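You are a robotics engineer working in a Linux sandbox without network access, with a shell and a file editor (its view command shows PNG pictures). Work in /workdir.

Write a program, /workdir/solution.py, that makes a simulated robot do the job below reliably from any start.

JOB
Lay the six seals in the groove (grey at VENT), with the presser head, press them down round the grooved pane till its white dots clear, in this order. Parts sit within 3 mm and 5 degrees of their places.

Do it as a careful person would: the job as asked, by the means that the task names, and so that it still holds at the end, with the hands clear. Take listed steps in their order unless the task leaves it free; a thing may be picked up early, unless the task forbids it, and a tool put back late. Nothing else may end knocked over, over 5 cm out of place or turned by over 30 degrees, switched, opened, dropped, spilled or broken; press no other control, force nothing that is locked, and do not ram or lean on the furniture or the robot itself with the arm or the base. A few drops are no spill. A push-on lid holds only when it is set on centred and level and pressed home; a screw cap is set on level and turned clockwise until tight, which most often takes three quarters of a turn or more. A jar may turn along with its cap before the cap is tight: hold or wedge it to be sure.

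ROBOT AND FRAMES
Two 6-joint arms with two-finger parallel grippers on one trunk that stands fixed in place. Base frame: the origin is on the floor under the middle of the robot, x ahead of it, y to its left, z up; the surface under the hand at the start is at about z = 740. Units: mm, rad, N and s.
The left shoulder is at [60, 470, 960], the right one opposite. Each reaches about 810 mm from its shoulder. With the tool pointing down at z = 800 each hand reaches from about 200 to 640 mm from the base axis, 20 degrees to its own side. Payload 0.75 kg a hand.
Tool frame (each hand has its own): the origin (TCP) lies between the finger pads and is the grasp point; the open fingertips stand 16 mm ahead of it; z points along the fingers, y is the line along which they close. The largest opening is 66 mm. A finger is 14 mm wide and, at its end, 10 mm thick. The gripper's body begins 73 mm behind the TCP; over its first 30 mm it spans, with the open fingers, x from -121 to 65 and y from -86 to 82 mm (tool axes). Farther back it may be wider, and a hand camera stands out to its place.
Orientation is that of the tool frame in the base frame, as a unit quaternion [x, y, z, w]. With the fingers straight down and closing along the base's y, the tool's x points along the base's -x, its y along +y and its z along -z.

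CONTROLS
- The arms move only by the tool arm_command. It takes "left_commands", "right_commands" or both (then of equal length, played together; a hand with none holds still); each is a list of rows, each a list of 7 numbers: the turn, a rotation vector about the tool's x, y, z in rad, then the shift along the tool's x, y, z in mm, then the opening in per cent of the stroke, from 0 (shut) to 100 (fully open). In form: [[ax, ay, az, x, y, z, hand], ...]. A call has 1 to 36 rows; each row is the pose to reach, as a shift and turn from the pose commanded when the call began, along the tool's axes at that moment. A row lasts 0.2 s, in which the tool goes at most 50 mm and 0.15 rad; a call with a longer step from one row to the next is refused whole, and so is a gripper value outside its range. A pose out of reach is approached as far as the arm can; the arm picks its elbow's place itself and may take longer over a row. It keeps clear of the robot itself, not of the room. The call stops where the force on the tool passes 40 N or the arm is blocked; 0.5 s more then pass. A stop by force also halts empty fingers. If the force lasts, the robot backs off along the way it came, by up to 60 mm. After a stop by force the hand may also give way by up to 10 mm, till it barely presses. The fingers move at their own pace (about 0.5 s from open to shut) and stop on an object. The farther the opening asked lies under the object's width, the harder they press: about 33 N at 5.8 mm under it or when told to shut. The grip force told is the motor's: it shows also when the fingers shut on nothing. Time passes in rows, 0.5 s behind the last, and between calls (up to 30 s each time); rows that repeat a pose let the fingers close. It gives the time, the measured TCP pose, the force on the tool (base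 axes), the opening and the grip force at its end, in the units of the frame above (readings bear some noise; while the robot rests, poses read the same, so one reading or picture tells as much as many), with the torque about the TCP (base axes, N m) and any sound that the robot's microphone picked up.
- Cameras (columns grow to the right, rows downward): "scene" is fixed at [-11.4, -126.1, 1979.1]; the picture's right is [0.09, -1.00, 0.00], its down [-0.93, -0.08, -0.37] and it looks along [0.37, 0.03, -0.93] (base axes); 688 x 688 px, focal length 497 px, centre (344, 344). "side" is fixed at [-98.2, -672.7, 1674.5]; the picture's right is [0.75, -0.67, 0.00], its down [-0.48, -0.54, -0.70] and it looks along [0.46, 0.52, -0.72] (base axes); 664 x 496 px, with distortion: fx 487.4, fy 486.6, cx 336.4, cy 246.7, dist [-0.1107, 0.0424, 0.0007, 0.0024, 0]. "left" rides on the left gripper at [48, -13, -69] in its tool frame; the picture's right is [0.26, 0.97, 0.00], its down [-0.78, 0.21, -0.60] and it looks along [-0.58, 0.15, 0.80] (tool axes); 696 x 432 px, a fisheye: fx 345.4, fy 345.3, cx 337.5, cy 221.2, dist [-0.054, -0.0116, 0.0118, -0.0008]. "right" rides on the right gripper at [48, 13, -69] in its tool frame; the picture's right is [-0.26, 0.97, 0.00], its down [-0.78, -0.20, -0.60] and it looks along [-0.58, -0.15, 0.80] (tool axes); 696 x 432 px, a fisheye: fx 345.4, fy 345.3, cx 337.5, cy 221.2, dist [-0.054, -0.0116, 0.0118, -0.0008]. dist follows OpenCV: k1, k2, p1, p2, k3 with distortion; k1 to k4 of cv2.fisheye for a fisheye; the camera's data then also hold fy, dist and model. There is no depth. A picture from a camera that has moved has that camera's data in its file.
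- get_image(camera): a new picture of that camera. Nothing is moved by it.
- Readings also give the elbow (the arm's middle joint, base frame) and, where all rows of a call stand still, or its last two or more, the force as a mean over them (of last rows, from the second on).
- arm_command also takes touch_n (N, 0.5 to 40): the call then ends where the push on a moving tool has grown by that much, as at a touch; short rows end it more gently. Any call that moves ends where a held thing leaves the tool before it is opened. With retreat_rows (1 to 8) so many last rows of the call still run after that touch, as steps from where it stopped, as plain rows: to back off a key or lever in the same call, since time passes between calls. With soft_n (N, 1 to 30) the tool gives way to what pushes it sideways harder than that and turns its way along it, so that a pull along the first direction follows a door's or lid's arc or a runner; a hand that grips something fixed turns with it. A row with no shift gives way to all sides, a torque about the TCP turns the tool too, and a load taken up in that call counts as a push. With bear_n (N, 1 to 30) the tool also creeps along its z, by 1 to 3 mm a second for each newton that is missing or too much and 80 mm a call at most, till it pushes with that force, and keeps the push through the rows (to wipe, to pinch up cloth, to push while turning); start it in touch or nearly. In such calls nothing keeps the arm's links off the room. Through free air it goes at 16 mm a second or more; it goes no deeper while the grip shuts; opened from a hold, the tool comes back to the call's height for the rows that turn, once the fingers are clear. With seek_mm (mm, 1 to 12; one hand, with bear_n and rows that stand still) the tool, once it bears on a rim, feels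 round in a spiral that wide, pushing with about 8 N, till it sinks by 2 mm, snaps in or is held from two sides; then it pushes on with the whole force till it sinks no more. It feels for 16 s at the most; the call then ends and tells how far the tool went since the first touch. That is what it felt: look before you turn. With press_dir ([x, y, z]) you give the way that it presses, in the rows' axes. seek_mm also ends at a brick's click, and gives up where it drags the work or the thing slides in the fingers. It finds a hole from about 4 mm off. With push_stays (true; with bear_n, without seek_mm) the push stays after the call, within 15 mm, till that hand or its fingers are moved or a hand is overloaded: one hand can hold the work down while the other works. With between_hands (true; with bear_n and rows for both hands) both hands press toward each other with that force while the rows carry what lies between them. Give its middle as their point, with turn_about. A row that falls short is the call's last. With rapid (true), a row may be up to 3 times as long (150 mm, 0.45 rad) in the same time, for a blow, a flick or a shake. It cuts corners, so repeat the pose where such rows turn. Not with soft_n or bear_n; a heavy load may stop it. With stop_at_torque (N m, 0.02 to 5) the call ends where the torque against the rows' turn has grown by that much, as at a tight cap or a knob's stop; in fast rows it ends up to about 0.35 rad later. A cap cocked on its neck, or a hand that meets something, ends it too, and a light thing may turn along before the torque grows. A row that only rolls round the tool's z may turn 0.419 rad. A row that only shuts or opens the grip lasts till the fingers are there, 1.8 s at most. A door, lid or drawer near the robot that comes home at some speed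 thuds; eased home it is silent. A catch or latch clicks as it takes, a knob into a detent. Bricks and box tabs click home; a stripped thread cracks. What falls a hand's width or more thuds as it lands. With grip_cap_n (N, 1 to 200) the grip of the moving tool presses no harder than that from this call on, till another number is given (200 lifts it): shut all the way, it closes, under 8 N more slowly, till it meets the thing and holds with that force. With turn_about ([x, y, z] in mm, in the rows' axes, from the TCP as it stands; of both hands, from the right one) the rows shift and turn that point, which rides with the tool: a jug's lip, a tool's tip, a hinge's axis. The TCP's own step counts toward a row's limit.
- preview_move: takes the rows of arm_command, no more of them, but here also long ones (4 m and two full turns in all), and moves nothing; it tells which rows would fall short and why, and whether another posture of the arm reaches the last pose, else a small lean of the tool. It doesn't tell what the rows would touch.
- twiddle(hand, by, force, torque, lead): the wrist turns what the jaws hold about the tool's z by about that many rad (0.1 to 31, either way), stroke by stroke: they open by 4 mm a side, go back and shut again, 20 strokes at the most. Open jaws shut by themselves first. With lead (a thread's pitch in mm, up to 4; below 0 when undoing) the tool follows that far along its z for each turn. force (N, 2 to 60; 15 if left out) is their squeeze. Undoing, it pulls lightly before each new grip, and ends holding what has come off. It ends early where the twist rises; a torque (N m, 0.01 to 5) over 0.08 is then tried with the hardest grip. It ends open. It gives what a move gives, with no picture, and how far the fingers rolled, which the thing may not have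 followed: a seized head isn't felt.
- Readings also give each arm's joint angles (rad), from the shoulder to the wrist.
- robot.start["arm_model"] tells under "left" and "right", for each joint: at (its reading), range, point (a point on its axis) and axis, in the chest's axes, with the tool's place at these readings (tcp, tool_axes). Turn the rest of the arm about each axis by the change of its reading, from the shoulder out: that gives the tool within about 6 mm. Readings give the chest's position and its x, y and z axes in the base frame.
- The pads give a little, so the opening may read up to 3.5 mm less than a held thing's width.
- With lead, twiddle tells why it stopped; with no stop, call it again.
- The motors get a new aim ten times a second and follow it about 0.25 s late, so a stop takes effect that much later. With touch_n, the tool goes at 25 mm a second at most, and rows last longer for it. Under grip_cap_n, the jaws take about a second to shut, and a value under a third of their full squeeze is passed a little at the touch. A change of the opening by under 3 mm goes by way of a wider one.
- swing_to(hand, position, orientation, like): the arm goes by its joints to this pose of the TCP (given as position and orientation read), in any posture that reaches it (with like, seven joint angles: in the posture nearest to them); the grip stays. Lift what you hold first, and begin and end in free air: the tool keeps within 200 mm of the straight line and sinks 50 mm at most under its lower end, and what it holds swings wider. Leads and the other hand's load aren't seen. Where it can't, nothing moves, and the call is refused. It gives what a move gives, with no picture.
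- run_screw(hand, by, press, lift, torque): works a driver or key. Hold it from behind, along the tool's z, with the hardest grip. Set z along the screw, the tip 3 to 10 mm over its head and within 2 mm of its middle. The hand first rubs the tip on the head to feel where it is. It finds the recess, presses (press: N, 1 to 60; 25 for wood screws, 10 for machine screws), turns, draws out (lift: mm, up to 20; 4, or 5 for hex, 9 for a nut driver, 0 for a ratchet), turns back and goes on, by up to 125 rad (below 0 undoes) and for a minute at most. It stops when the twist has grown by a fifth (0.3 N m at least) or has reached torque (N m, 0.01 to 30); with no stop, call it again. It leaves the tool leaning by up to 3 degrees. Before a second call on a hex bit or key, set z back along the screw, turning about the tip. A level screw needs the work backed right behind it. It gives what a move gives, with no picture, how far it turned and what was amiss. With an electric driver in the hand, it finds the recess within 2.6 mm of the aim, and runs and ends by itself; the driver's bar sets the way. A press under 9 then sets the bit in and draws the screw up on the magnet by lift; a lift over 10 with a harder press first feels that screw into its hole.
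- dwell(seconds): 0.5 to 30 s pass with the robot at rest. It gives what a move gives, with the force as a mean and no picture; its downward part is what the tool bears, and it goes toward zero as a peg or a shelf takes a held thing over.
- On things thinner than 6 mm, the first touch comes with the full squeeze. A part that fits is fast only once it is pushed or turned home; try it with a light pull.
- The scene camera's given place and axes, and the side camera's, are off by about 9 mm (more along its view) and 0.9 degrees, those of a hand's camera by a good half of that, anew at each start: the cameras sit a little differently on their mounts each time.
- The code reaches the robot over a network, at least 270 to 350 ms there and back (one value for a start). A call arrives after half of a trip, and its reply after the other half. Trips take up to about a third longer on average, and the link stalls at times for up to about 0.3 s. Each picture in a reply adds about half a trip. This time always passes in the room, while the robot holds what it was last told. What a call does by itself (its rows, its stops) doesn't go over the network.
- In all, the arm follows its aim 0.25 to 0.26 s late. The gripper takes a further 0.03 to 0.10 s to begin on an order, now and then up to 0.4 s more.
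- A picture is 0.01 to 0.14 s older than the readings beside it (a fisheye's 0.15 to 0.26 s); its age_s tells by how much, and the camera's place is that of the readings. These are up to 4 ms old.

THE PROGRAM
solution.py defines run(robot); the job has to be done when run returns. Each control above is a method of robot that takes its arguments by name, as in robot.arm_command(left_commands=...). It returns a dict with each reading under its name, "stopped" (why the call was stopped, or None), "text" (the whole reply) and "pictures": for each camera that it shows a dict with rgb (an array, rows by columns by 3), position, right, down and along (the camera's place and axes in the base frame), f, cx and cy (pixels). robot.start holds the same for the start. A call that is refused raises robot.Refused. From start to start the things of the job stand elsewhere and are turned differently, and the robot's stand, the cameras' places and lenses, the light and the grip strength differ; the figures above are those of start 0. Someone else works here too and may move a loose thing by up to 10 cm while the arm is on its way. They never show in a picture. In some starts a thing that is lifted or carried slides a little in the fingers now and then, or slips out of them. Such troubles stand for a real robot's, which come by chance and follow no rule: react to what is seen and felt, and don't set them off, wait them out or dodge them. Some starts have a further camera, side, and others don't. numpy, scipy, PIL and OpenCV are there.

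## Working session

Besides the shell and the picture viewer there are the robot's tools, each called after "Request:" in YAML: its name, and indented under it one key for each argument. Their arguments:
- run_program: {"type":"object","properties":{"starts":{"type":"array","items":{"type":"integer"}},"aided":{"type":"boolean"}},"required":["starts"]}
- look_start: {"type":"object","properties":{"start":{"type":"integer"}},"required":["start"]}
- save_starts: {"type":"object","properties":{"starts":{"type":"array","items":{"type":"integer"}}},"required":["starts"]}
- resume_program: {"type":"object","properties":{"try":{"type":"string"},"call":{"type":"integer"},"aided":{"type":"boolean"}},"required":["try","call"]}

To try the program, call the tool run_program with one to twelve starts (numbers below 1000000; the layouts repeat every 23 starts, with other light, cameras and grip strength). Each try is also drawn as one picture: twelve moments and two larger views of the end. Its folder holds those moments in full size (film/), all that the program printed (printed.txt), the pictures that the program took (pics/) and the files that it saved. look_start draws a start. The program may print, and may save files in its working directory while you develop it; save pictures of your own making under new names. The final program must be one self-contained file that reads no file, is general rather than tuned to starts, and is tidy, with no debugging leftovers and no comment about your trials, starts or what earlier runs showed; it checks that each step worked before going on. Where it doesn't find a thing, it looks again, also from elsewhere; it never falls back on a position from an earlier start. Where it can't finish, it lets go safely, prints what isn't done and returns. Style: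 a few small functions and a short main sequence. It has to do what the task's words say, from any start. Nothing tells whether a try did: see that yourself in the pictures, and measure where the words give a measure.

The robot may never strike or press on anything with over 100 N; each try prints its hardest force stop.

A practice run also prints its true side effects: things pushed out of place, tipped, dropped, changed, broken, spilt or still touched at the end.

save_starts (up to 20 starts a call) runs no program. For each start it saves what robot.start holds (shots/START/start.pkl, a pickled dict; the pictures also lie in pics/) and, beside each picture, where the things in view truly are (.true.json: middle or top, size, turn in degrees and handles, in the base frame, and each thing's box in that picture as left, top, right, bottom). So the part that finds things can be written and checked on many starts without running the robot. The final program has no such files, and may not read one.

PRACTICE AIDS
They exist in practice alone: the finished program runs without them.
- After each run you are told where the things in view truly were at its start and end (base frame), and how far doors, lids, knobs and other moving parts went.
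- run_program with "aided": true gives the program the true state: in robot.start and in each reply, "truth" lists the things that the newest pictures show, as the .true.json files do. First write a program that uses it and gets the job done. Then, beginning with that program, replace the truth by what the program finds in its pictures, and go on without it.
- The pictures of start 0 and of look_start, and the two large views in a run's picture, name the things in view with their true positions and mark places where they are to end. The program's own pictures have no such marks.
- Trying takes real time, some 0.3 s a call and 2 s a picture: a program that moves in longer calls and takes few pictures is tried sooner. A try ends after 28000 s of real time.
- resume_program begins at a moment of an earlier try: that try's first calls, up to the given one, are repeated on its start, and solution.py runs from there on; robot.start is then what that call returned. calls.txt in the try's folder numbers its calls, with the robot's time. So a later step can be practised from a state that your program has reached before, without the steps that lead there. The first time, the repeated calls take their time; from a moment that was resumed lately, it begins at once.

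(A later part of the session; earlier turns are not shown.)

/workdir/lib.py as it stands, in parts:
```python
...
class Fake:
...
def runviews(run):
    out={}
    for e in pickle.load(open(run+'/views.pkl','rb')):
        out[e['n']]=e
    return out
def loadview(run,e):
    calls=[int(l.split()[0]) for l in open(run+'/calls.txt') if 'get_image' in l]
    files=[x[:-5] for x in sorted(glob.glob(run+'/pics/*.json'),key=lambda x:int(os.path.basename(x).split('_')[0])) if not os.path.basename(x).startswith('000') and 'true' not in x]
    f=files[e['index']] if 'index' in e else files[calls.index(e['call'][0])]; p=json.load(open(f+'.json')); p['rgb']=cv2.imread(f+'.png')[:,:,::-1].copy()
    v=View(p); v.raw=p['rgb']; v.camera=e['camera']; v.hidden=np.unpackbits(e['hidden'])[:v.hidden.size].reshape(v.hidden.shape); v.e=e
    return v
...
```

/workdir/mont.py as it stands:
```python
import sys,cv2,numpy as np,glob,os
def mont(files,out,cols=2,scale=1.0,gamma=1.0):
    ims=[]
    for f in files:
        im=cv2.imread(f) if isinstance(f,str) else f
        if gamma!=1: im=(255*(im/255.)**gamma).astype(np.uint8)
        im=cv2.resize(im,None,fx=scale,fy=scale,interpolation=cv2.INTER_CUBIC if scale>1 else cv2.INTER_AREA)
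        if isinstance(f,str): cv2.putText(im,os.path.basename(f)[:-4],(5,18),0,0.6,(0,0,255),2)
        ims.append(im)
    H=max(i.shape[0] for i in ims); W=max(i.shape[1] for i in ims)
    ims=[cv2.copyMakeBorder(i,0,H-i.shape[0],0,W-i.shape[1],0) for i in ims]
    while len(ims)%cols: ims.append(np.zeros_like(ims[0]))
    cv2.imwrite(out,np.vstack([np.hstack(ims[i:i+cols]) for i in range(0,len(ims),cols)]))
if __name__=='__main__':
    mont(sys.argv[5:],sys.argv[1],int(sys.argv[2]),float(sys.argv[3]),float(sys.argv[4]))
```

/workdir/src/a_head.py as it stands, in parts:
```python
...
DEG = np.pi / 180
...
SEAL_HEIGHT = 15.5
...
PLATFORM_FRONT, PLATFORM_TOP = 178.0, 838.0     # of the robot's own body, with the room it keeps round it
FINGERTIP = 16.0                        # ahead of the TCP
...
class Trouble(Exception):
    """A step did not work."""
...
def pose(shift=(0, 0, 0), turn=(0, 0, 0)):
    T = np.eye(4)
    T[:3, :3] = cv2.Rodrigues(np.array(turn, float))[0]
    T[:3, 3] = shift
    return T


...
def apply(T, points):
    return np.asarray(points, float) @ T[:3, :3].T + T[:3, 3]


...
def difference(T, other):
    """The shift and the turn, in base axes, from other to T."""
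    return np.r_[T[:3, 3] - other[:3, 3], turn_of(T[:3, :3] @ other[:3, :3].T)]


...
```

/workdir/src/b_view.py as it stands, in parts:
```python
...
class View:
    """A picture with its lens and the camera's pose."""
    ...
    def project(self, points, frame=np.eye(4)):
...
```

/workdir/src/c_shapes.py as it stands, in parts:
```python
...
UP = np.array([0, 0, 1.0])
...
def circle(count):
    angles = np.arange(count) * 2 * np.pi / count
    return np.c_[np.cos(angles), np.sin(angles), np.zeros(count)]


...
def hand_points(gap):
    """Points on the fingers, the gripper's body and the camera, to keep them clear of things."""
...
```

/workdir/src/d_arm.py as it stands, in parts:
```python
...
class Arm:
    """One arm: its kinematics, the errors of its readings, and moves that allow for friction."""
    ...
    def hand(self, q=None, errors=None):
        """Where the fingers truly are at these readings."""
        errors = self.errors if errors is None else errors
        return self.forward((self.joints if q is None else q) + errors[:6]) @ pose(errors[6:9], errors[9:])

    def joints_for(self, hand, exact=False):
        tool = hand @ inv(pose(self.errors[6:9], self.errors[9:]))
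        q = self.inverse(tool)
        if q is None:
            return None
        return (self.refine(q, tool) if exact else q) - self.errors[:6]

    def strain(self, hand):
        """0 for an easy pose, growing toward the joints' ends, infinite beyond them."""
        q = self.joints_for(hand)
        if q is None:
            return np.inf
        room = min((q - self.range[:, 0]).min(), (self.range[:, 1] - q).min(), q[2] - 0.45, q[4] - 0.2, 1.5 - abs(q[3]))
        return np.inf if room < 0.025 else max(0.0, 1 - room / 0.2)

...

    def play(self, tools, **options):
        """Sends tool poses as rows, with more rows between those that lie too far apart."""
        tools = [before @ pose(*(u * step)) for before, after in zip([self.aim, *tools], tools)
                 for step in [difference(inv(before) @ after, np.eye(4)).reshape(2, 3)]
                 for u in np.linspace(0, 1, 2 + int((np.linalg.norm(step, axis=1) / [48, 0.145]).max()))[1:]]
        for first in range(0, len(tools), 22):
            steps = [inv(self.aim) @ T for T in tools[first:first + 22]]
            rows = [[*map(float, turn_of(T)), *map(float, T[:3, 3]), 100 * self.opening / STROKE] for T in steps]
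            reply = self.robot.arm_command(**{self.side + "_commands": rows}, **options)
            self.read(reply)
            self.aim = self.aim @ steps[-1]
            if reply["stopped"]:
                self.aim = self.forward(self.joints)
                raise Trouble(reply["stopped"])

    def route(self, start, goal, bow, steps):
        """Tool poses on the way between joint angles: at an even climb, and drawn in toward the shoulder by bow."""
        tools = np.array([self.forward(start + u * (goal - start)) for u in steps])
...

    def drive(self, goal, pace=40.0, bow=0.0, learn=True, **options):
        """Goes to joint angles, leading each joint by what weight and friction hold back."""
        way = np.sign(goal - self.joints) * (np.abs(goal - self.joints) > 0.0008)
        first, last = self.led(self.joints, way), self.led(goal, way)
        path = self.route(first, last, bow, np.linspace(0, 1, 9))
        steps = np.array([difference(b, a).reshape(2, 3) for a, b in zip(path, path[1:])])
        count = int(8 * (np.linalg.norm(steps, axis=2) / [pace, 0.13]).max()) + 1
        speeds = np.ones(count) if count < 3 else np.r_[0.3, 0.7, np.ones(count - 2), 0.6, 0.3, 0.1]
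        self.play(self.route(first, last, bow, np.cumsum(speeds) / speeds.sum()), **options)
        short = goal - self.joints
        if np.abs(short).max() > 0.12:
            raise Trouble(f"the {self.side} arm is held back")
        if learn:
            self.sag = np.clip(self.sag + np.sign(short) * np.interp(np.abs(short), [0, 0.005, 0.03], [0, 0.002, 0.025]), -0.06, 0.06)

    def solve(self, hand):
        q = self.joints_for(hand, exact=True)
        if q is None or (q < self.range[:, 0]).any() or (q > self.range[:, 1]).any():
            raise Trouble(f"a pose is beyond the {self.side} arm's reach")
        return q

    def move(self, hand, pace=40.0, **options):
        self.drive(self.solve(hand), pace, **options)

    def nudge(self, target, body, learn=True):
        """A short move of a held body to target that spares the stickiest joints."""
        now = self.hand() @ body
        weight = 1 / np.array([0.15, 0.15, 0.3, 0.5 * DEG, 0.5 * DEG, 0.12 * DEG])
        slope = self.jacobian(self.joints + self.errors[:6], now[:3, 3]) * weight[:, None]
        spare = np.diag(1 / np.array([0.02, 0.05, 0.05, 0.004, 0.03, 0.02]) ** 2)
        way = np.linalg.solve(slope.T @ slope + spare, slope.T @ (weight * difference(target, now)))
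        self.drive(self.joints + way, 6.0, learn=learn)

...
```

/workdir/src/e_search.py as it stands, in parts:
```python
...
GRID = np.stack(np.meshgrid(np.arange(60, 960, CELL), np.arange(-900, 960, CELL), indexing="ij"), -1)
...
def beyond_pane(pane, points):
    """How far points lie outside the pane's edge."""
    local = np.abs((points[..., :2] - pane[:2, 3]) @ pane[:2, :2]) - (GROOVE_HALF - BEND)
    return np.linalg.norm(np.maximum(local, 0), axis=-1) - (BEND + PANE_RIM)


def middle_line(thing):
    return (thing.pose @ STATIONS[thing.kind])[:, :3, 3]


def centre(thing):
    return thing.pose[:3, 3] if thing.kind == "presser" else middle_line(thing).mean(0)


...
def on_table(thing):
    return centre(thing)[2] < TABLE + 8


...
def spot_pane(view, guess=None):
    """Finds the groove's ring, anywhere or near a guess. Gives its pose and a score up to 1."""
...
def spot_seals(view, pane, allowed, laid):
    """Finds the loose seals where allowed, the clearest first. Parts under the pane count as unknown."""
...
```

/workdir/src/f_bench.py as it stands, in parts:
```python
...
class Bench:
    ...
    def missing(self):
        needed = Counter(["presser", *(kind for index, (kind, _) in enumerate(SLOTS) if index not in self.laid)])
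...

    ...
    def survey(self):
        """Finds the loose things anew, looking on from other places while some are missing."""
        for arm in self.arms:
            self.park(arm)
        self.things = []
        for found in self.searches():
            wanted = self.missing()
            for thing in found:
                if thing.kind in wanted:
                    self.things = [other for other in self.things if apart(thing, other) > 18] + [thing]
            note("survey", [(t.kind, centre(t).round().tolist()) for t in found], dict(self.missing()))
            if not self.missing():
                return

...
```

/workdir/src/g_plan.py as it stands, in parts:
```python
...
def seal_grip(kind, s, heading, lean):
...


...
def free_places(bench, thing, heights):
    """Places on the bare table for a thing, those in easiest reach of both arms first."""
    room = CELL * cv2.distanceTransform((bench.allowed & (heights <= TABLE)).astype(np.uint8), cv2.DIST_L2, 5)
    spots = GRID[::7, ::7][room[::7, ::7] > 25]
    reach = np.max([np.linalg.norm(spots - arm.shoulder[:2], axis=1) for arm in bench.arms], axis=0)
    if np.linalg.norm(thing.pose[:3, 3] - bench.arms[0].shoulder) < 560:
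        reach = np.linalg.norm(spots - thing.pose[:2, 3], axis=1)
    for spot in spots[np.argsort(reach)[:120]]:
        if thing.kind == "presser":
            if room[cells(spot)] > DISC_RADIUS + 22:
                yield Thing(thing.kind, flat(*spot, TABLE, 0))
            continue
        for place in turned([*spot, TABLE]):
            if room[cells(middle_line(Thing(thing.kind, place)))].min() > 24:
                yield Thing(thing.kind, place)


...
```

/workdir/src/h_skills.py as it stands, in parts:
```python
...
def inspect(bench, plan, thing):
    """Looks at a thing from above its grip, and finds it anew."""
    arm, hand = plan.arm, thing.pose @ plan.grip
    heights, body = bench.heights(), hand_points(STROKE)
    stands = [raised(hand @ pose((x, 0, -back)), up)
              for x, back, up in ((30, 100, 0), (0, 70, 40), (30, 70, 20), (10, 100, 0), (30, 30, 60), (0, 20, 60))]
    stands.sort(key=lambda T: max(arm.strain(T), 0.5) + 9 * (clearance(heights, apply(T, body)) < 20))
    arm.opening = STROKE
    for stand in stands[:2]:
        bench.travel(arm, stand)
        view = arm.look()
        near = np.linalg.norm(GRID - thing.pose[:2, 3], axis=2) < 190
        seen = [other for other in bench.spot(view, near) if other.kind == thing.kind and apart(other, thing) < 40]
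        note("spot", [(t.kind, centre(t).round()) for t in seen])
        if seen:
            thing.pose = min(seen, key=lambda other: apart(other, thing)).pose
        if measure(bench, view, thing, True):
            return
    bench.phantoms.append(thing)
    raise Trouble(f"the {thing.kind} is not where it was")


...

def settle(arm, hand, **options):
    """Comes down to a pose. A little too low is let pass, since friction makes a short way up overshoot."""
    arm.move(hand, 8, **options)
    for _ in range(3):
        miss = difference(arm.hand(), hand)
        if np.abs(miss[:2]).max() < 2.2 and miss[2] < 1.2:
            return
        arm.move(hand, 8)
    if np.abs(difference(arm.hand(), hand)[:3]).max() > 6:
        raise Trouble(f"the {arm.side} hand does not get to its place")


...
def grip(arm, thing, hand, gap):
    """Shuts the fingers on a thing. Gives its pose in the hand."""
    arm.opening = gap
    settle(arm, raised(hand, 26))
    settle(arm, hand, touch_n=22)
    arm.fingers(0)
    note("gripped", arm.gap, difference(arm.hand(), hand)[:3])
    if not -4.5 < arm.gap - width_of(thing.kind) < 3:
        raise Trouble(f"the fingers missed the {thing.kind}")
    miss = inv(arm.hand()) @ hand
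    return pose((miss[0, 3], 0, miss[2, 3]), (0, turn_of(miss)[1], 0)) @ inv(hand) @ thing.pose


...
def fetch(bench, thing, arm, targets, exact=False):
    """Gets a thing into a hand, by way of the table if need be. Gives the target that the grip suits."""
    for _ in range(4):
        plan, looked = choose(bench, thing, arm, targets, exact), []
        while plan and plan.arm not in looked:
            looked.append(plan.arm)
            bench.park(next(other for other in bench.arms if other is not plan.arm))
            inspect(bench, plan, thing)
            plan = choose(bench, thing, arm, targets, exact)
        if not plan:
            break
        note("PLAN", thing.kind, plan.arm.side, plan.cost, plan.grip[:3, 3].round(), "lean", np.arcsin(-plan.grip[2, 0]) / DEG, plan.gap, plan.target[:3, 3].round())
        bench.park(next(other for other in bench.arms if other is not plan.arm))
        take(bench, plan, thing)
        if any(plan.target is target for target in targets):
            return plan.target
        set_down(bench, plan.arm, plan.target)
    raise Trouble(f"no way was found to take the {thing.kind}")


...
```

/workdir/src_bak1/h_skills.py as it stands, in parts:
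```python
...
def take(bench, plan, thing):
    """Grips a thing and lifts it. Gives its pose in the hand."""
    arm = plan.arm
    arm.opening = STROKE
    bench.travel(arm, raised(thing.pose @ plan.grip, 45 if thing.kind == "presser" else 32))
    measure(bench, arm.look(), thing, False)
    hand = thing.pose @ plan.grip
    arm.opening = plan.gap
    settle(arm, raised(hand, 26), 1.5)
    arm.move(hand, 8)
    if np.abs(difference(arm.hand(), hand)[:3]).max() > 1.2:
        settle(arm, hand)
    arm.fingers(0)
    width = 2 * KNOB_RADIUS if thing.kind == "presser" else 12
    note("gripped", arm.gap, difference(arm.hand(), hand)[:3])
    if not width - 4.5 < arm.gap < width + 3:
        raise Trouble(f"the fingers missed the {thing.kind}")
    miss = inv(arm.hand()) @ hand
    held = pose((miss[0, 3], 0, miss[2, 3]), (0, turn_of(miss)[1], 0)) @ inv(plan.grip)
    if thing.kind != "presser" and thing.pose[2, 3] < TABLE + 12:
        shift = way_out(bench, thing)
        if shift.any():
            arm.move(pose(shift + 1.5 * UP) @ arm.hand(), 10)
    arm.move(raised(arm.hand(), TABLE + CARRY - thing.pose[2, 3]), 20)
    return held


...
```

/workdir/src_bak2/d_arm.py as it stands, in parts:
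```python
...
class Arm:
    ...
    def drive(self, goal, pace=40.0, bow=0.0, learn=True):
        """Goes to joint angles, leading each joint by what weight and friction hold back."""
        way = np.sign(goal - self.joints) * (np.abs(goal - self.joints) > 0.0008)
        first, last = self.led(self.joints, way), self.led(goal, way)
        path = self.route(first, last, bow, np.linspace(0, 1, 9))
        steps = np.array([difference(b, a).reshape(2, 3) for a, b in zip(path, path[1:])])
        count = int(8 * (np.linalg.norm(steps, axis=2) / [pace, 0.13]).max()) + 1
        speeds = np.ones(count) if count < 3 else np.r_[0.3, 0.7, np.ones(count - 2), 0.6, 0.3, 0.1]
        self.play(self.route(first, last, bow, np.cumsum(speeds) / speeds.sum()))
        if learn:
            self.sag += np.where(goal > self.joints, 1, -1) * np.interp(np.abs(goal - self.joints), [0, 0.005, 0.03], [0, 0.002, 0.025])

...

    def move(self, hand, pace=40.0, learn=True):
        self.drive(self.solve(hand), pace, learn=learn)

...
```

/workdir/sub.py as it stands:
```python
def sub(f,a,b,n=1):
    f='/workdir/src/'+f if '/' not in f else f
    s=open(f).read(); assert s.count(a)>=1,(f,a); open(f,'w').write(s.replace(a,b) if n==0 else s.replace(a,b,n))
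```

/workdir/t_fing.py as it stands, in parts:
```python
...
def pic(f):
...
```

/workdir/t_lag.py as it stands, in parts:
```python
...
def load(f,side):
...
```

```bash
cd /workdir && export OMP_NUM_THREADS=1 OPENBLAS_NUM_THREADS=1; python -c "
from lib import *
r='runs/023_start38'; E=runviews(r); ims=[]
for n,c in ((16,(0,250,230,480)),(19,(0,250,230,480)),(13,(100,350,230,480)),(18,(100,350,230,480))):
    v=loadview(r,E[n]); im=v.raw[c[0]:c[1],c[2]:c[3],::-1].astype(float); im=(255*np.clip(im/130,0,1)**0.8).astype(np.uint8)
    ims.append(cv2.resize(im,None,fx=3,fy=3,interpolation=cv2.INTER_CUBIC))
mont(ims,'v/a.png',2)"
```

```text
(no output)
```

View /workdir/v/a.png

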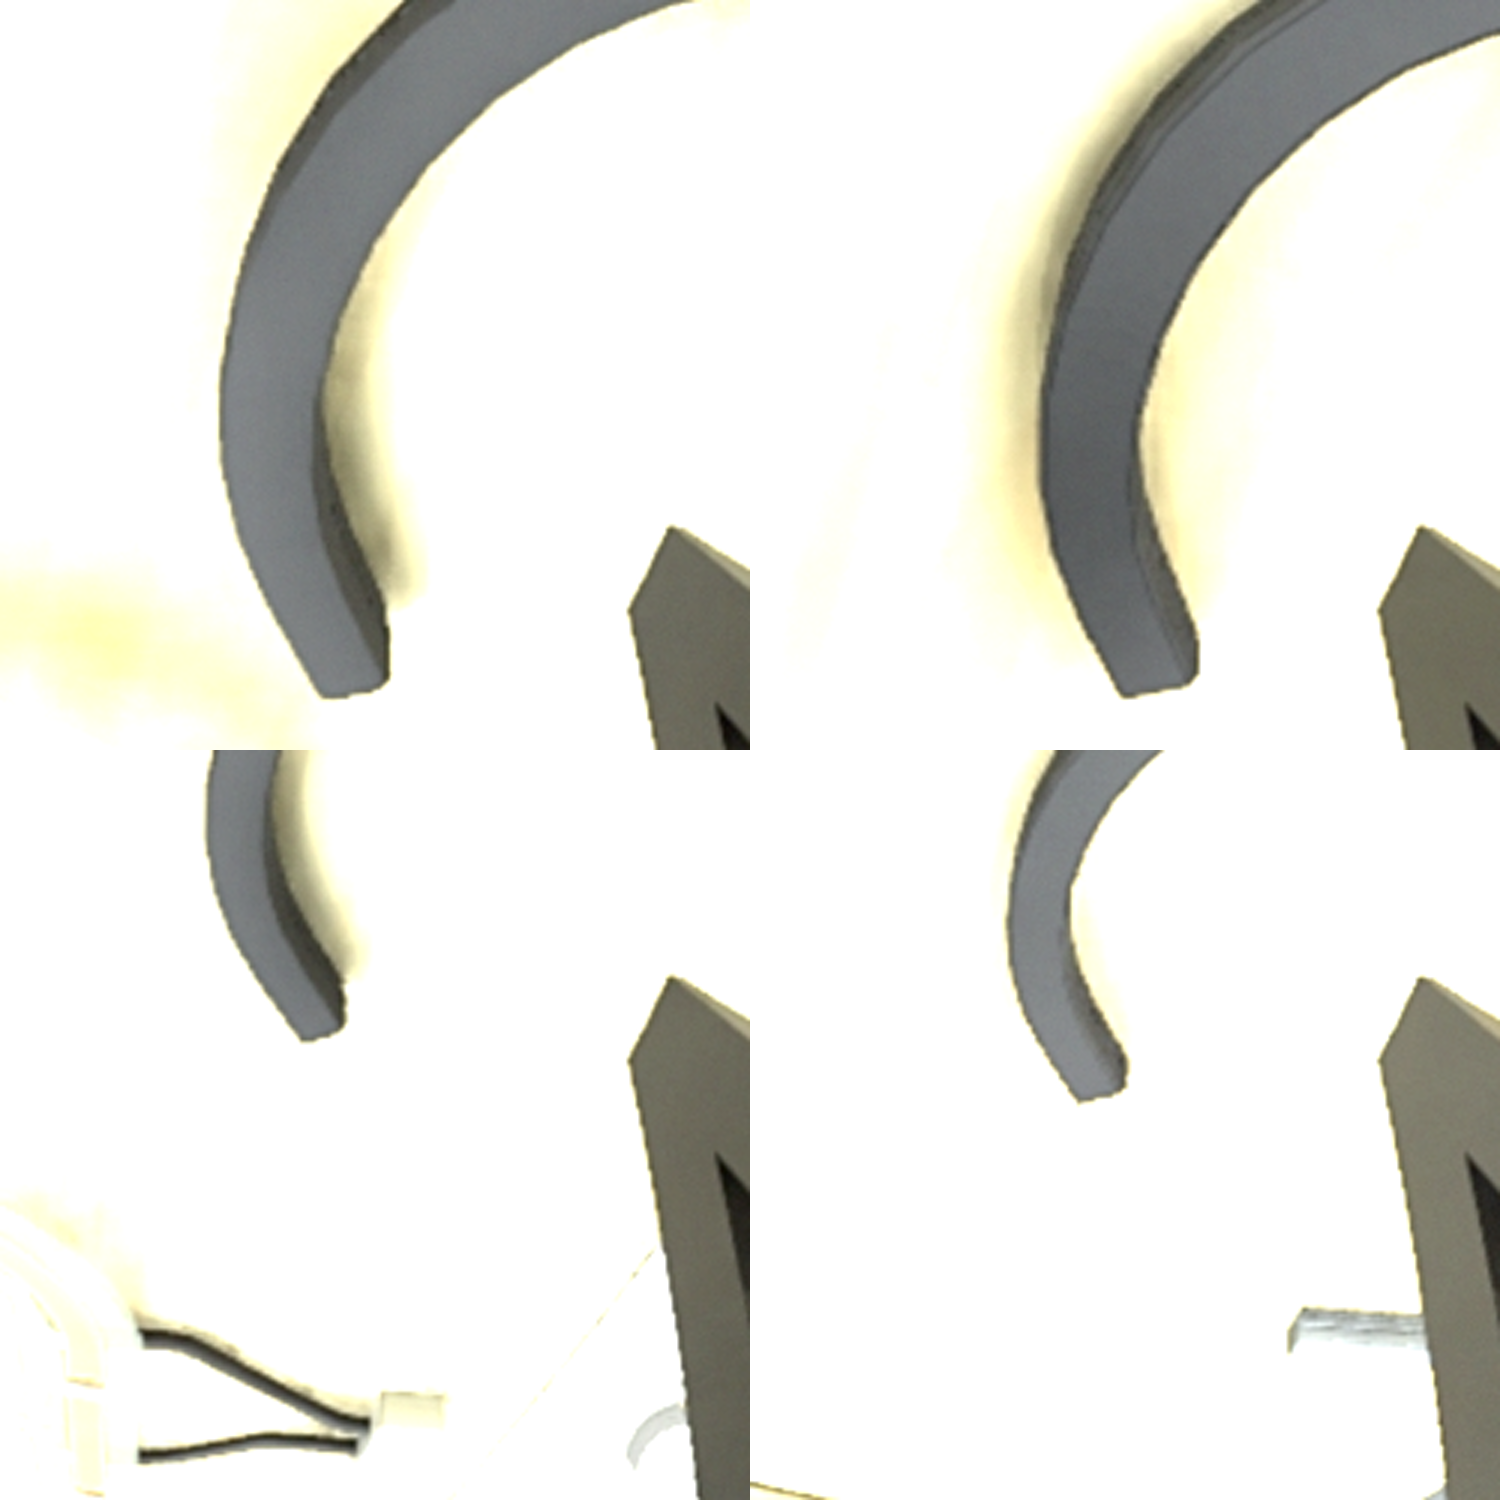

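```bash
cd /workdir && export OMP_NUM_THREADS=1 OPENBLAS_NUM_THREADS=1; ls runs/023_start41/pics | grep scene | grep png; python -c "
import cv2,glob
f=sorted(glob.glob('runs/023_start41/pics/*scene.png'))[-1]
im=cv2.imread(f); print(f,im.shape); cv2.imwrite('v/a.png',cv2.resize(im[250:450,90:330],None,fx=4,fy=4,interpolation=cv2.INTER_CUBIC))"; for s in 34 42; do grep -B4 -A1 "STOP" runs/023_start$s/out.txt | grep -v TROUBLE | sed 's/the force on the tool.*got//' | cut -c1-200; done
```

```text
000_scene.png
006_scene.png
041_scene.png
042_scene.png
043_scene.png
044_scene.png
045_scene.png
046_scene.png
runs/023_start41/pics/046_scene.png (688, 688, 3)
#127 t314  PLAN corner left 0.76 [-7.  0. 22.] lean 12.00 36.00 [307. 210. 766.]
#128 t318     drive l [437.  38. 792.] bow 0 err [ 0.3  1.7 -2.8] [ 0.3 -0.  -0.2] way [  62   52  135 -194 -133 -242] dq [-1  0 10 -4 -7 -2] lag [ 4 -3 12  2 -9  0] F [-11  16   2] w 66.00
#129 t318 [v45] measure corner 0.95 87 [-0.21 -0.41  0.5  -0.    0.   -0.  ] [429.9   48.46 740.81] TRUE [427.0, 47.0, 748.0] yaw -124.0 tilt 0 z [740.0, 755.0]
#130 t321     drive l [438.  34. 790.] bow 0.00 err [ 1.7 -2.   1.1] [-0.6 -0.4 -0.2] way [ 1  7 -6  6 -5  3] dq [ 0 -1 -3  0 -9 -2] lag [ 4 -3  7  5 -4  8] F [ 6 -7  2] w 35.90
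#131 t323  STOP stopped in row 5 (left hand):  [-2.7, 3.1, -1.4] [-0.3, -0.7, -0.7]
#113 t301     drive l [550.  35. 793.] bow 0 err [ 1.   0.3 -0.4] [ 0.1 -0.2 -0.3] way [ -75  355 -529   69  141 -153] dq [-1  1 -1 -2 -3 -6] lag [-2 -1 -2 11  3 -5] F [-17  17   2] w 65.60
#114 t301 [v43] measure corner 0.97 77 [-0.24 -0.09  0.39 -0.    0.    0.01] [553.29  21.51 739.54] TRUE [555.0, 16.0, 748.0] yaw -8.0 tilt 0 z [740.0, 755.0]
#115 t303     drive l [549.  35. 789.] bow 0.00 err [0.4 0.3 1.5] [ 0.1 -0.1 -0.2] way [ 1  5  6  1 -9 19] dq [ 0 -4  2 -1  0 -5] lag [ 3  4  7 11 -5  4] F [ 3 -4  4] w 35.60
#116 t304     drive l [548.  35. 787.] bow 0.00 err [-0.7  0.  -0.7] [-0.1  0.3  0. ] way [ 0  4 -2  1  0  5] dq [-1  1 -1  6  2 -3] lag [ 1  0 -2  4 -4  3] F [-9  9  2] w 35.60
#117 t306  STOP stopped in row 4 (left hand):  [-8.6, 8.1, -1.9] [0.1, 0.6, -0.5]
--
#128 t347     drive l [553.  34. 790.] bow 0.00 err [-0.3 -1.   2.7] [-0.3 -0.   0.1] way [ -5  33   4   3 -15   3] dq [ 1 -5  2  3  0  2] lag [-2 29 -8  4  4 -1] F [-2  1  3] w 35.80
#129 t348     drive l [554.  33. 791.] bow 0.00 err [ 1.3 -1.4  3. ] [-0.  -0.2 -0.3] way [-1  5 -2 -3  0 -2] dq [  0   3 -15   0   8  -7] lag [ 0 23 -3  1 -1  0] F [-17  18   3] w 35.80
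#130 t349     drive l [554.  33. 792.] bow 0.00 err [ 0.8 -1.8  4. ] [-0.3 -0.   0.2] way [ 0 -3 15  0 -8  7] dq [  0   1 -15   4   9   0] lag [  0 -30  19  -1 -10   4] F [ 5 -7 -6] w 35.80
#131 t350     drive l [554.  35. 791.] bow 0.00 err [ 0.6 -0.4  3.2] [-0.1 -0.3 -0.1] way [ 0 -1 15 -4 -9  0] dq [ 0 -7  6 -3 -4  0] lag [  0 -22  10   2  -3   1] F [-1  0 -5] w 35.80
#132 t353  STOP stopped in row 2 (left hand):  [-11.6, 10.5, -0.6] [0.7, 0.4, 0.1]
--
#270 t690  PLAN presser left 1.69 [-5.  0. 33.] lean 18.00 55.40 [495. 126. 782.]
#271 t695     drive l [423. -38. 814.] bow 0 err [-2.3  1.1 -2.3] [0.6 0.1 0.2] way [ -95  231 -317   25   52 -117] dq [ 4  1  5 -4  5  7] lag [ -7  24 -18  13  -8 -12] F [-8 14  2] w 65.80
#272 t695 [v94] measure presser 0.83 75 [ 0.79 -0.15  0.22 -0.   -0.02 -0.  ] [430.94 -38.99 738.26] TRUE [430.0, -41.0, 769.0] yaw -74.0 tilt 0 z [740.0, 798.0]
#273 t697     drive l [425. -38. 793.] bow 0.00 err [-0.5  1.3 -3.7] [ 0.2  0.1 -0.2] way [  0  11  37 -15 -64  17] dq [-1 -1 14  0 -9 -2] lag [ -2  26 -18   5  -3   0] F [ 3 -6  3] w 55.80
#274 t699  STOP stopped in row 3 (left hand):  [8.2, -13.7, -2.0] [0.1, 0.2, -0.8]
```

View /workdir/v/a.png

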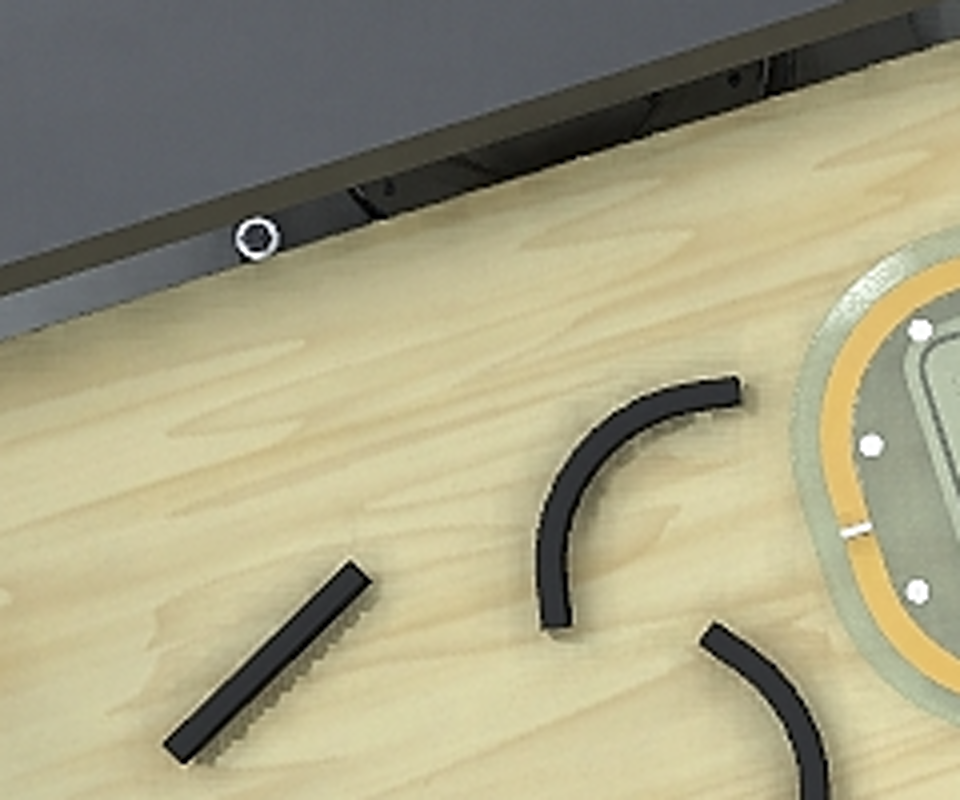

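```bash
cd /workdir && export OMP_NUM_THREADS=1 OPENBLAS_NUM_THREADS=1; cat > t_ph.py <<'E'
from lib import *
from t_fing import pic
p=pic('runs/023_start41/pics/046_scene'); v=View(p)
c=v.project([[378,260,770]])[0].astype(int); im=p['rgb'][c[1]-110:c[1]+110,c[0]-120:c[0]+120,::-1]
im=cv2.resize(im,None,fx=4,fy=4,interpolation=cv2.INTER_CUBIC)
pane=spot_pane(v)[0]; print(pane[:3,3])
for t in spot_seals(v,pane,beyond_pane(pane,GRID)<10,[]):
    print(t.kind,centre(t))
    for q in v.project(middle_line(t)+9*UP): cv2.circle(im,tuple(((q-c+[120,110]+.5)*4).astype(int).tolist()),2,(0,0,255),-1)
cv2.imwrite('v/a.png',im)
E
python t_ph.py
```

```text
[375. 261. 770.]
```

View /workdir/v/a.png

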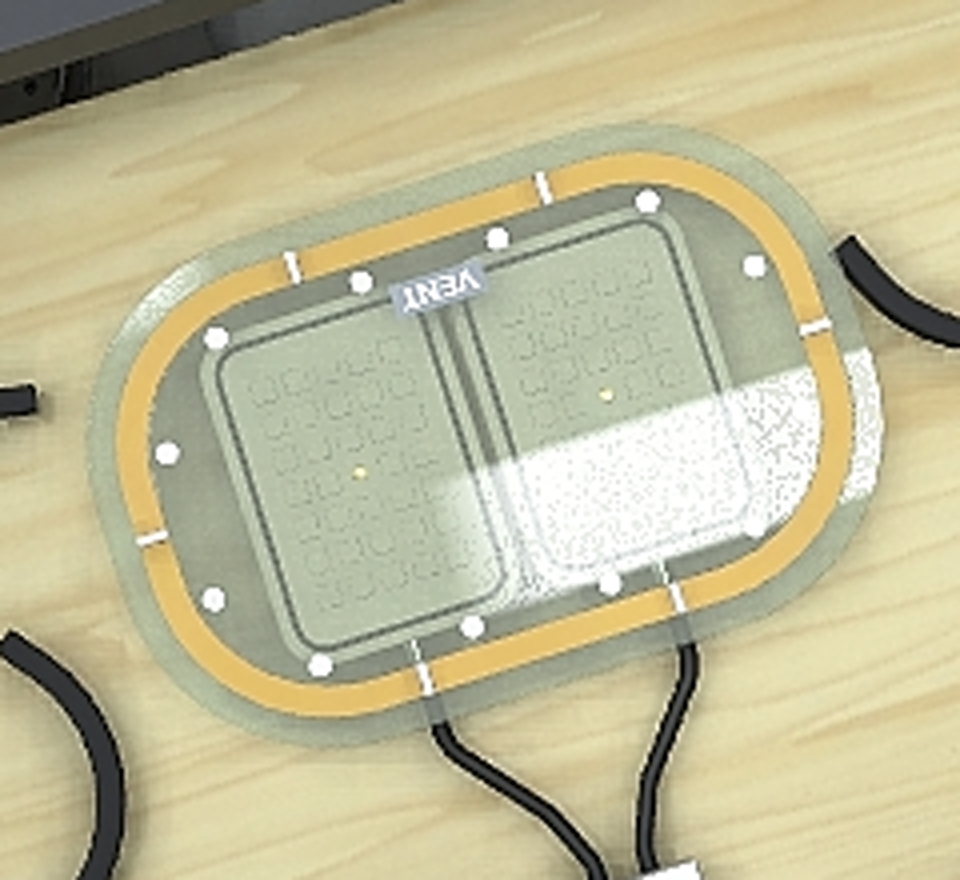

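```bash
cd /workdir && export OMP_NUM_THREADS=1 OPENBLAS_NUM_THREADS=1; python - <<'E'
from sub import sub
sub('h_skills.py','''def settle(arm, hand, **options):
    """Comes down to a pose. A little too low is let pass, since friction makes a short way up overshoot."""
    arm.move(hand, 8, **options)
    for _ in range(3):
        miss = difference(arm.hand(), hand)
        if np.abs(miss[:2]).max() < 2.2 and miss[2] < 1.2:
            return
        arm.move(hand, 8)
    if np.abs(difference(arm.hand(), hand)[:3]).max() > 6:
''','''def settle(arm, hand):
    """Comes down to a pose. A little too low is let pass, since friction makes a short way up overshoot."""
    for _ in range(4):
        arm.move(hand, 8)
        miss = difference(arm.hand(), hand)[:3]
        if np.abs(miss[:2]).max() < 2.2 and miss[2] < 1.2:
            return
    if np.abs(miss).max() > 6:
''')
sub('h_skills.py','settle(arm, hand, touch_n=22)','settle(arm, hand)')
sub('d_arm.py','def play(self, tools, **options):','def play(self, tools):')
sub('d_arm.py','rows}, **options)','rows})')
sub('d_arm.py','learn=True, **options):','learn=True):')
sub('d_arm.py','speeds.sum()), **options)','speeds.sum()))')
sub('d_arm.py','''    def move(self, hand, pace=40.0, **options):
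        self.drive(self.solve(hand), pace, **options)''','''    def move(self, hand, pace=40.0, learn=True):
        self.drive(self.solve(hand), pace, learn=learn)''')
sub('d_arm.py','''                raise Trouble(reply["stopped"])
''','''                raise Trouble(reply["stopped"])
            if self.load and self.gap < 4:
                raise Trouble(f"the {self.load.kind} has slipped out")
''')
sub('f_bench.py','if thing.kind in wanted:','if thing.kind in (wanted if on_table(thing) else self.missing()):')
sub('g_plan.py','spots = GRID[::7, ::7][room[::7, ::7] > 25]','spots = GRID[::7, ::7][((room > 25) & (GRID[..., 0] > PLATFORM_FRONT + 90))[::7, ::7]]')
sub('h_skills.py','''    raise Trouble(f"no way was found''','''    bench.phantoms.append(thing)
    raise Trouble(f"no way was found''')
E
grep -h gripped runs/019_*/out.txt runs/02*/out.txt | awk '{printf "%.1f\n",int($4*2)/2}' | sort -n | uniq -c | tr '\n' ';'
cat > t_hand.py <<'E'
from lib import *
from scipy.spatial.distance import cdist
r=Fake(0); L,R=[Arm(r,s) for s in ('left','right')]
def rolled(kind,quarter):
    return pose((0,SEAL_HEIGHT/2,6),(np.pi/2,0,0)) if quarter else pose((0,0,SEAL_HEIGHT),(0,np.pi,0))
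def room(a,b):
    P=np.vstack([hand_points(40),[[0,0,-150],[0,0,-200]]]); m=6+0.15*(FINGERTIP-P[:,2])
    return (cdist(apply(a,P),apply(b,P))-m-m[:,None]).min()
rots=Rotation.random(1500,random_state=0).as_rotvec()
for kind,quarter in (('corner',0),('straight',0),('straight',1)):
  for gs,gl in ((0,0),(10,0),(0,24),(0,-24)):
    G=seal_grip(kind,gs,0,gl*DEG); t0=time.time()
    T=[((s,h,l),rolled(kind,quarter)@seal_grip(kind,s,h*np.pi,l*DEG)) for s in (-44,-32,-20,20,32,44) for h in (0,1) for l in (-24,0,18,35)]
    T=[t for t in T if room(G,t[1])>0]
    best=[]
    for p in ((330,0,930),(330,0,1000),(420,0,930),(260,0,950)):
        for rv in rots:
            S=pose(p,rv); a=L.strain(S@G)
            if a<0.5 and apply(S@G,[0,0,-200])[1]>0:
                for k,t in T:
                    if apply(S@t,[0,0,-200])[1]<0:
                        b=max(R.strain(S@t),R.strain(S@t@pose((0,0,-60))))
                        if b<0.5: best.append((a+b,p,k,(S@G)[:3,2].round(1),(S@t)[:3,2].round(1),L.joints_for(S@G).round(1),R.joints_for(S@t).round(1)))
    best.sort(key=lambda e:e[0])
    print(kind,quarter,gs,gl,len(T),len(best),sum(b[0]==0 for b in best),'%.0fs'%(time.time()-t0),Counter(b[1] for b in best)); print('    ',best[:1]); print('    ',Counter(b[2] for b in best).most_common(6))
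E
python t_hand.py
```

```text
      4 0.0;      1 0.5;     43 10.5;     50 11.0;     41 11.5;      9 12.0;      2 30.5;     42 31.0;     10 31.5;corner 0 0 0 2 9 1 5s Counter({(260, 0, 950): 7, (330, 0, 1000): 1, (330, 0, 930): 1})
     [(0.0, (260, 0, 950), (-44, 0, 35), array([-0.9, -0.3, -0.1]), array([ 0.8,  0.3, -0.4]), array([ 0.8,  1. ,  0.9,  1.3,  1.9, -2.6]), array([ 1.5,  0.3,  1.7, -1.3,  1. , -1.2]))]
     [((-44, 0, 35), 6), ((44, 1, 35), 3)]
corner 0 10 0 5 3 0 7s Counter({(260, 0, 950): 2, (330, 0, 930): 1})
     [(np.float64(0.43313396423339556), (260, 0, 950), (44, 1, 35), array([-0.8, -0.6, -0.1]), array([ 0.7,  0.5, -0.5]), array([0.7, 0.8, 1.4, 1.4, 1.7, 1.7]), array([ 1.4,  0.2,  1.9, -1.3,  0.7, -1.5]))]
     [((44, 1, 35), 3)]
corner 0 0 24 3 0 0 6s Counter()
     []
     []
corner 0 0 -24 3 0 0 6s Counter()
     []
     []
straight 0 0 0 26 16 2 27s Counter({(260, 0, 950): 14, (330, 0, 1000): 2})
     [(0.0, (260, 0, 950), (32, 1, 35), array([-0.9, -0.3, -0.2]), array([ 0.9,  0.2, -0.4]), array([0.8, 1. , 0.9, 1.3, 2. , 1. ]), array([ 1.6,  0.4,  1.7, -1.3,  1.2, -1.4]))]
     [((44, 0, 35), 4), ((32, 1, 35), 3), ((44, 1, 35), 3), ((-44, 0, 35), 2), ((-32, 0, 35), 2), ((-44, 1, 35), 2)]
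straight 0 10 0 26 15 0 29s Counter({(260, 0, 950): 14, (330, 0, 1000): 1})
     [(np.float64(0.021997113730628737), (260, 0, 950), (20, 1, 35), array([-0.9, -0.3, -0.2]), array([ 0.9,  0.2, -0.4]), array([0.8, 1. , 0.8, 1.3, 2. , 1. ]), array([ 1.5,  0.4,  1.7, -1.3,  1.2, -1.4]))]
     [((44, 0, 35), 4), ((20, 1, 35), 3), ((32, 1, 35), 3), ((44, 1, 35), 3), ((-44, 0, 35), 2)]
straight 0 0 24 26 182 52 29s Counter({(260, 0, 950): 66, (330, 0, 1000): 56, (330, 0, 930): 36, (420, 0, 930): 24})
     [(0.0, (330, 0, 930), (-44, 1, 35), array([ 0.9, -0.1, -0.5]), array([-0.7,  0.6, -0.4]), array([ 1.4,  0.5,  1.7, -1.3,  1. , -1.7]), array([0.7, 1. , 1. , 1.1, 1.6, 0.6]))]
     [((44, 1, 35), 48), ((32, 1, 35), 47), ((-44, 1, 35), 32), ((44, 0, -24), 13), ((32, 0, -24), 10), ((-44, 0, -24), 6)]
straight 0 0 -24 26 201 78 30s Counter({(260, 0, 950): 82, (330, 0, 1000): 58, (330, 0, 930): 46, (420, 0, 930): 15})
     [(0.0, (330, 0, 930), (-44, 0, 35), array([-0.7, -0.6, -0.3]), array([ 0.7,  0.3, -0.6]), array([ 0.7,  0.8,  1.1,  1.2,  1.6, -2.4]), array([ 1.3,  0.4,  1.6, -1. ,  0.8, -2. ]))]
     [((44, 0, 35), 42), ((-44, 0, 35), 40), ((-32, 0, 35), 39), ((-44, 1, -24), 20), ((-32, 1, -24), 18), ((-44, 0, 18), 10)]
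straight 1 0 0 0 0 0 3s Counter()
     []
     []
straight 1 10 0 1 84 46 4s Counter({(330, 0, 1000): 28, (330, 0, 930): 20, (260, 0, 950): 19, (420, 0, 930): 17})
     [(0.0, (330, 0, 930), (-44, 0, 35), array([-0.7, -0.6, -0.4]), array([ 0.2,  0.4, -0.9]), array([0.7, 0.8, 1.1, 1.1, 1.6, 0.4]), array([1.1, 0.3, 1.5, 0. , 0.8, 1.9]))]
     [((-44, 0, 35), 84)]
straight 1 0 24 6 428 280 10s Counter({(260, 0, 950): 130, (330, 0, 1000): 124, (330, 0, 930): 103, (420, 0, 930): 71})
     [(0.0, (330, 0, 930), (32, 1, 18), array([-0.3, -0.7, -0.7]), array([-0.4,  0.8, -0.4]), array([0.7, 0.5, 1.5, 0.9, 1.1, 0.4]), array([ 0.6,  0.7,  1.4,  1.3,  1.3, -2.6]))]
     [((44, 0, -24), 79), ((32, 0, -24), 78), ((44, 1, 18), 74), ((32, 1, 18), 73), ((32, 1, 35), 63), ((44, 1, 35), 61)]
straight 1 0 -24 6 441 251 10s Counter({(330, 0, 1000): 133, (260, 0, 950): 123, (330, 0, 930): 106, (420, 0, 930): 79})
     [(0.0, (330, 0, 930), (-44, 0, 18), array([ 0.7, -0.1, -0.7]), array([-0.6,  0.7, -0.5]), array([ 1.3,  0.5,  1.5, -0.9,  1. ,  2.8]), array([ 0.6,  0.6,  1.5,  1.1,  1.3, -1.4]))]
     [((-32, 0, 18), 82), ((-44, 0, 18), 80), ((-32, 0, 35), 72), ((-44, 0, 35), 70), ((-44, 1, -24), 69), ((-32, 1, -24), 68)]
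```

```bash
cd /workdir && export OMP_NUM_THREADS=1 OPENBLAS_NUM_THREADS=1; cat > t_hand.py <<'E'
from lib import *
from scipy.spatial.distance import cdist
r=Fake(0); L,R=[Arm(r,s) for s in ('left','right')]
HALF=pose((0,0,SEAL_HEIGHT),(0,np.pi,0)); QUARTER=pose((0,SEAL_HEIGHT/2,6),(np.pi/2,0,0))
def dense(gap):
    P=hand_points(gap); box=[[x,y,z] for x in np.linspace(-121,65,12) for y in np.linspace(-86,82,12) for z in (-73,-103)]
    return P[P[:,2]>-52],np.array(box+P[P[:,2]==-55].tolist())
def room(a,b):
    (f1,b1),(f2,b2)=dense(26),dense(40)
    return cdist(apply(a,f1),apply(b,f2)).min().round(),cdist(apply(a,np.vstack([b1,f1])),apply(b,b2)).min().round(),cdist(apply(a,b1),apply(b,f2)).min().round()
rots=Rotation.from_euler('zyz',list(itertools.product(range(0,360,20),range(10,180,20),range(0,360,20))),degrees=True).as_rotvec()
for kind,turn,sg,st,lean in (('corner',HALF,-16,-16,24),('corner',HALF,-16,-16,30),('straight',HALF,-16,-16,30),('straight',QUARTER,-16,22,30)):
  for side in (1,-1):
    G=seal_grip(kind,sg*side,np.pi*(side<0),lean*DEG); T=turn@seal_grip(kind,st*side,np.pi*(side>0),lean*DEG)
    best=[]
    for p in ((330,0,930),(330,0,1000),(260,0,950)):
        for rv in rots:
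            S=pose(p,rv); a=L.strain(S@G)
            if a<1:
                a+=max(L.strain(S@G@pose((0,0,-70))),0)+R.strain(S@T)+R.strain(S@T@pose((0,0,-70)))
                sep=(S@T)[1,2]-(S@G)[1,2]
                if a<1.5: best.append((a-sep,a,sep,p,(S@G)[:3,2].round(1),(S@T)[:3,2].round(1),L.joints_for(S@G).round(1),R.joints_for(S@T).round(1)))
    best.sort(key=lambda e:e[0])
    print(kind,turn is HALF,lean,side,room(G,T),len(best),Counter(b[3] for b in best)); print('    ',*(best[0] if best else ()))
E
python t_hand.py
```

```text
corner True 24 1 (np.float64(9.0), np.float64(52.0), np.float64(84.0)) 25 Counter({(260, 0, 950): 17, (330, 0, 1000): 5, (330, 0, 930): 3})
     -0.4251961749480795 0.33238918595091227 0.7575853608989918 (260, 0, 950) [-0.7 -0.6 -0.2] [ 0.9  0.1 -0.4] [0.7 0.6 1.5 1.3 1.6 0.1] [ 1.5  0.5  1.7 -1.4  1.2 -1.5]
corner True 24 -1 (np.float64(9.0), np.float64(52.0), np.float64(84.0)) 26 Counter({(260, 0, 950): 17, (330, 0, 1000): 5, (330, 0, 930): 4})
     -0.6749855638420732 0.08259979705691856 0.7575853608989918 (260, 0, 950) [ 0.9 -0.1 -0.4] [-0.7  0.6 -0.2] [ 1.6  0.5  1.6 -1.3  1.3 -1.6] [0.8 0.7 1.4 1.3 1.5 0.1]
corner True 30 1 (np.float64(9.0), np.float64(48.0), np.float64(83.0)) 57 Counter({(260, 0, 950): 25, (330, 0, 1000): 19, (330, 0, 930): 13})
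     -1.6687636315177925 0.0 1.6687636315177925 (330, 0, 1000) [ 0.1 -0.9 -0.5] [-0.4  0.8 -0.4] [0.8 0.1 1.9 1.3 0.6 1.7] [0.7 0.5 1.5 1.2 1.2 1.9]
corner True 30 -1 (np.float64(9.0), np.float64(48.0), np.float64(83.0)) 58 Counter({(260, 0, 950): 26, (330, 0, 1000): 18, (330, 0, 930): 14})
     -1.476750338629633 0.26833303019374055 1.7450833688233736 (330, 0, 1000) [ 0.  -0.9 -0.5] [-0.   0.9 -0.5] [0.8 0.2 1.8 1.3 0.6 1.8] [0.8 0.3 1.8 1.4 0.7 1.1]
straight True 30 1 (np.float64(16.0), np.float64(50.0), np.float64(94.0)) 64 Counter({(260, 0, 950): 27, (330, 0, 1000): 22, (330, 0, 930): 15})
     -1.7057370639048863 0.0 1.7057370639048863 (330, 0, 1000) [ 0.2 -0.9 -0.5] [-0.2  0.9 -0.5] [0.9 0.1 1.9 1.3 0.5 1.6] [0.8 0.3 1.7 1.3 0.9 1.4]
straight True 30 -1 (np.float64(16.0), np.float64(50.0), np.float64(94.0)) 64 Counter({(260, 0, 950): 27, (330, 0, 1000): 22, (330, 0, 930): 15})
     -1.705737063904887 0.0 1.705737063904887 (330, 0, 1000) [ 0.2 -0.9 -0.5] [-0.2  0.9 -0.5] [0.9 0.1 1.9 1.3 0.5 1.6] [0.8 0.3 1.7 1.3 0.9 1.4]
straight False 30 1 (np.float64(30.0), np.float64(39.0), np.float64(75.0)) 199 Counter({(260, 0, 950): 83, (330, 0, 1000): 61, (330, 0, 930): 55})
     -1.5766788846148434 0.0 1.5766788846148434 (330, 0, 930) [-0.1 -0.8 -0.6] [-0.   0.8 -0.6] [ 0.8  0.3  1.8  1.1  0.8 -0.4] [ 0.8  0.3  1.8  1.3  0.7 -2.7]
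straight False 30 -1 (np.float64(30.0), np.float64(44.0), np.float64(75.0)) 195 Counter({(260, 0, 950): 72, (330, 0, 1000): 67, (330, 0, 930): 56})
     -1.5766788846148436 0.0 1.5766788846148436 (330, 0, 1000) [ 0.1 -0.8 -0.6] [ 0.   0.8 -0.6] [ 0.9  0.1  1.8  0.8  0.5 -2.4] [ 0.9  0.1  1.9  1.1  0.6 -0.5]
```

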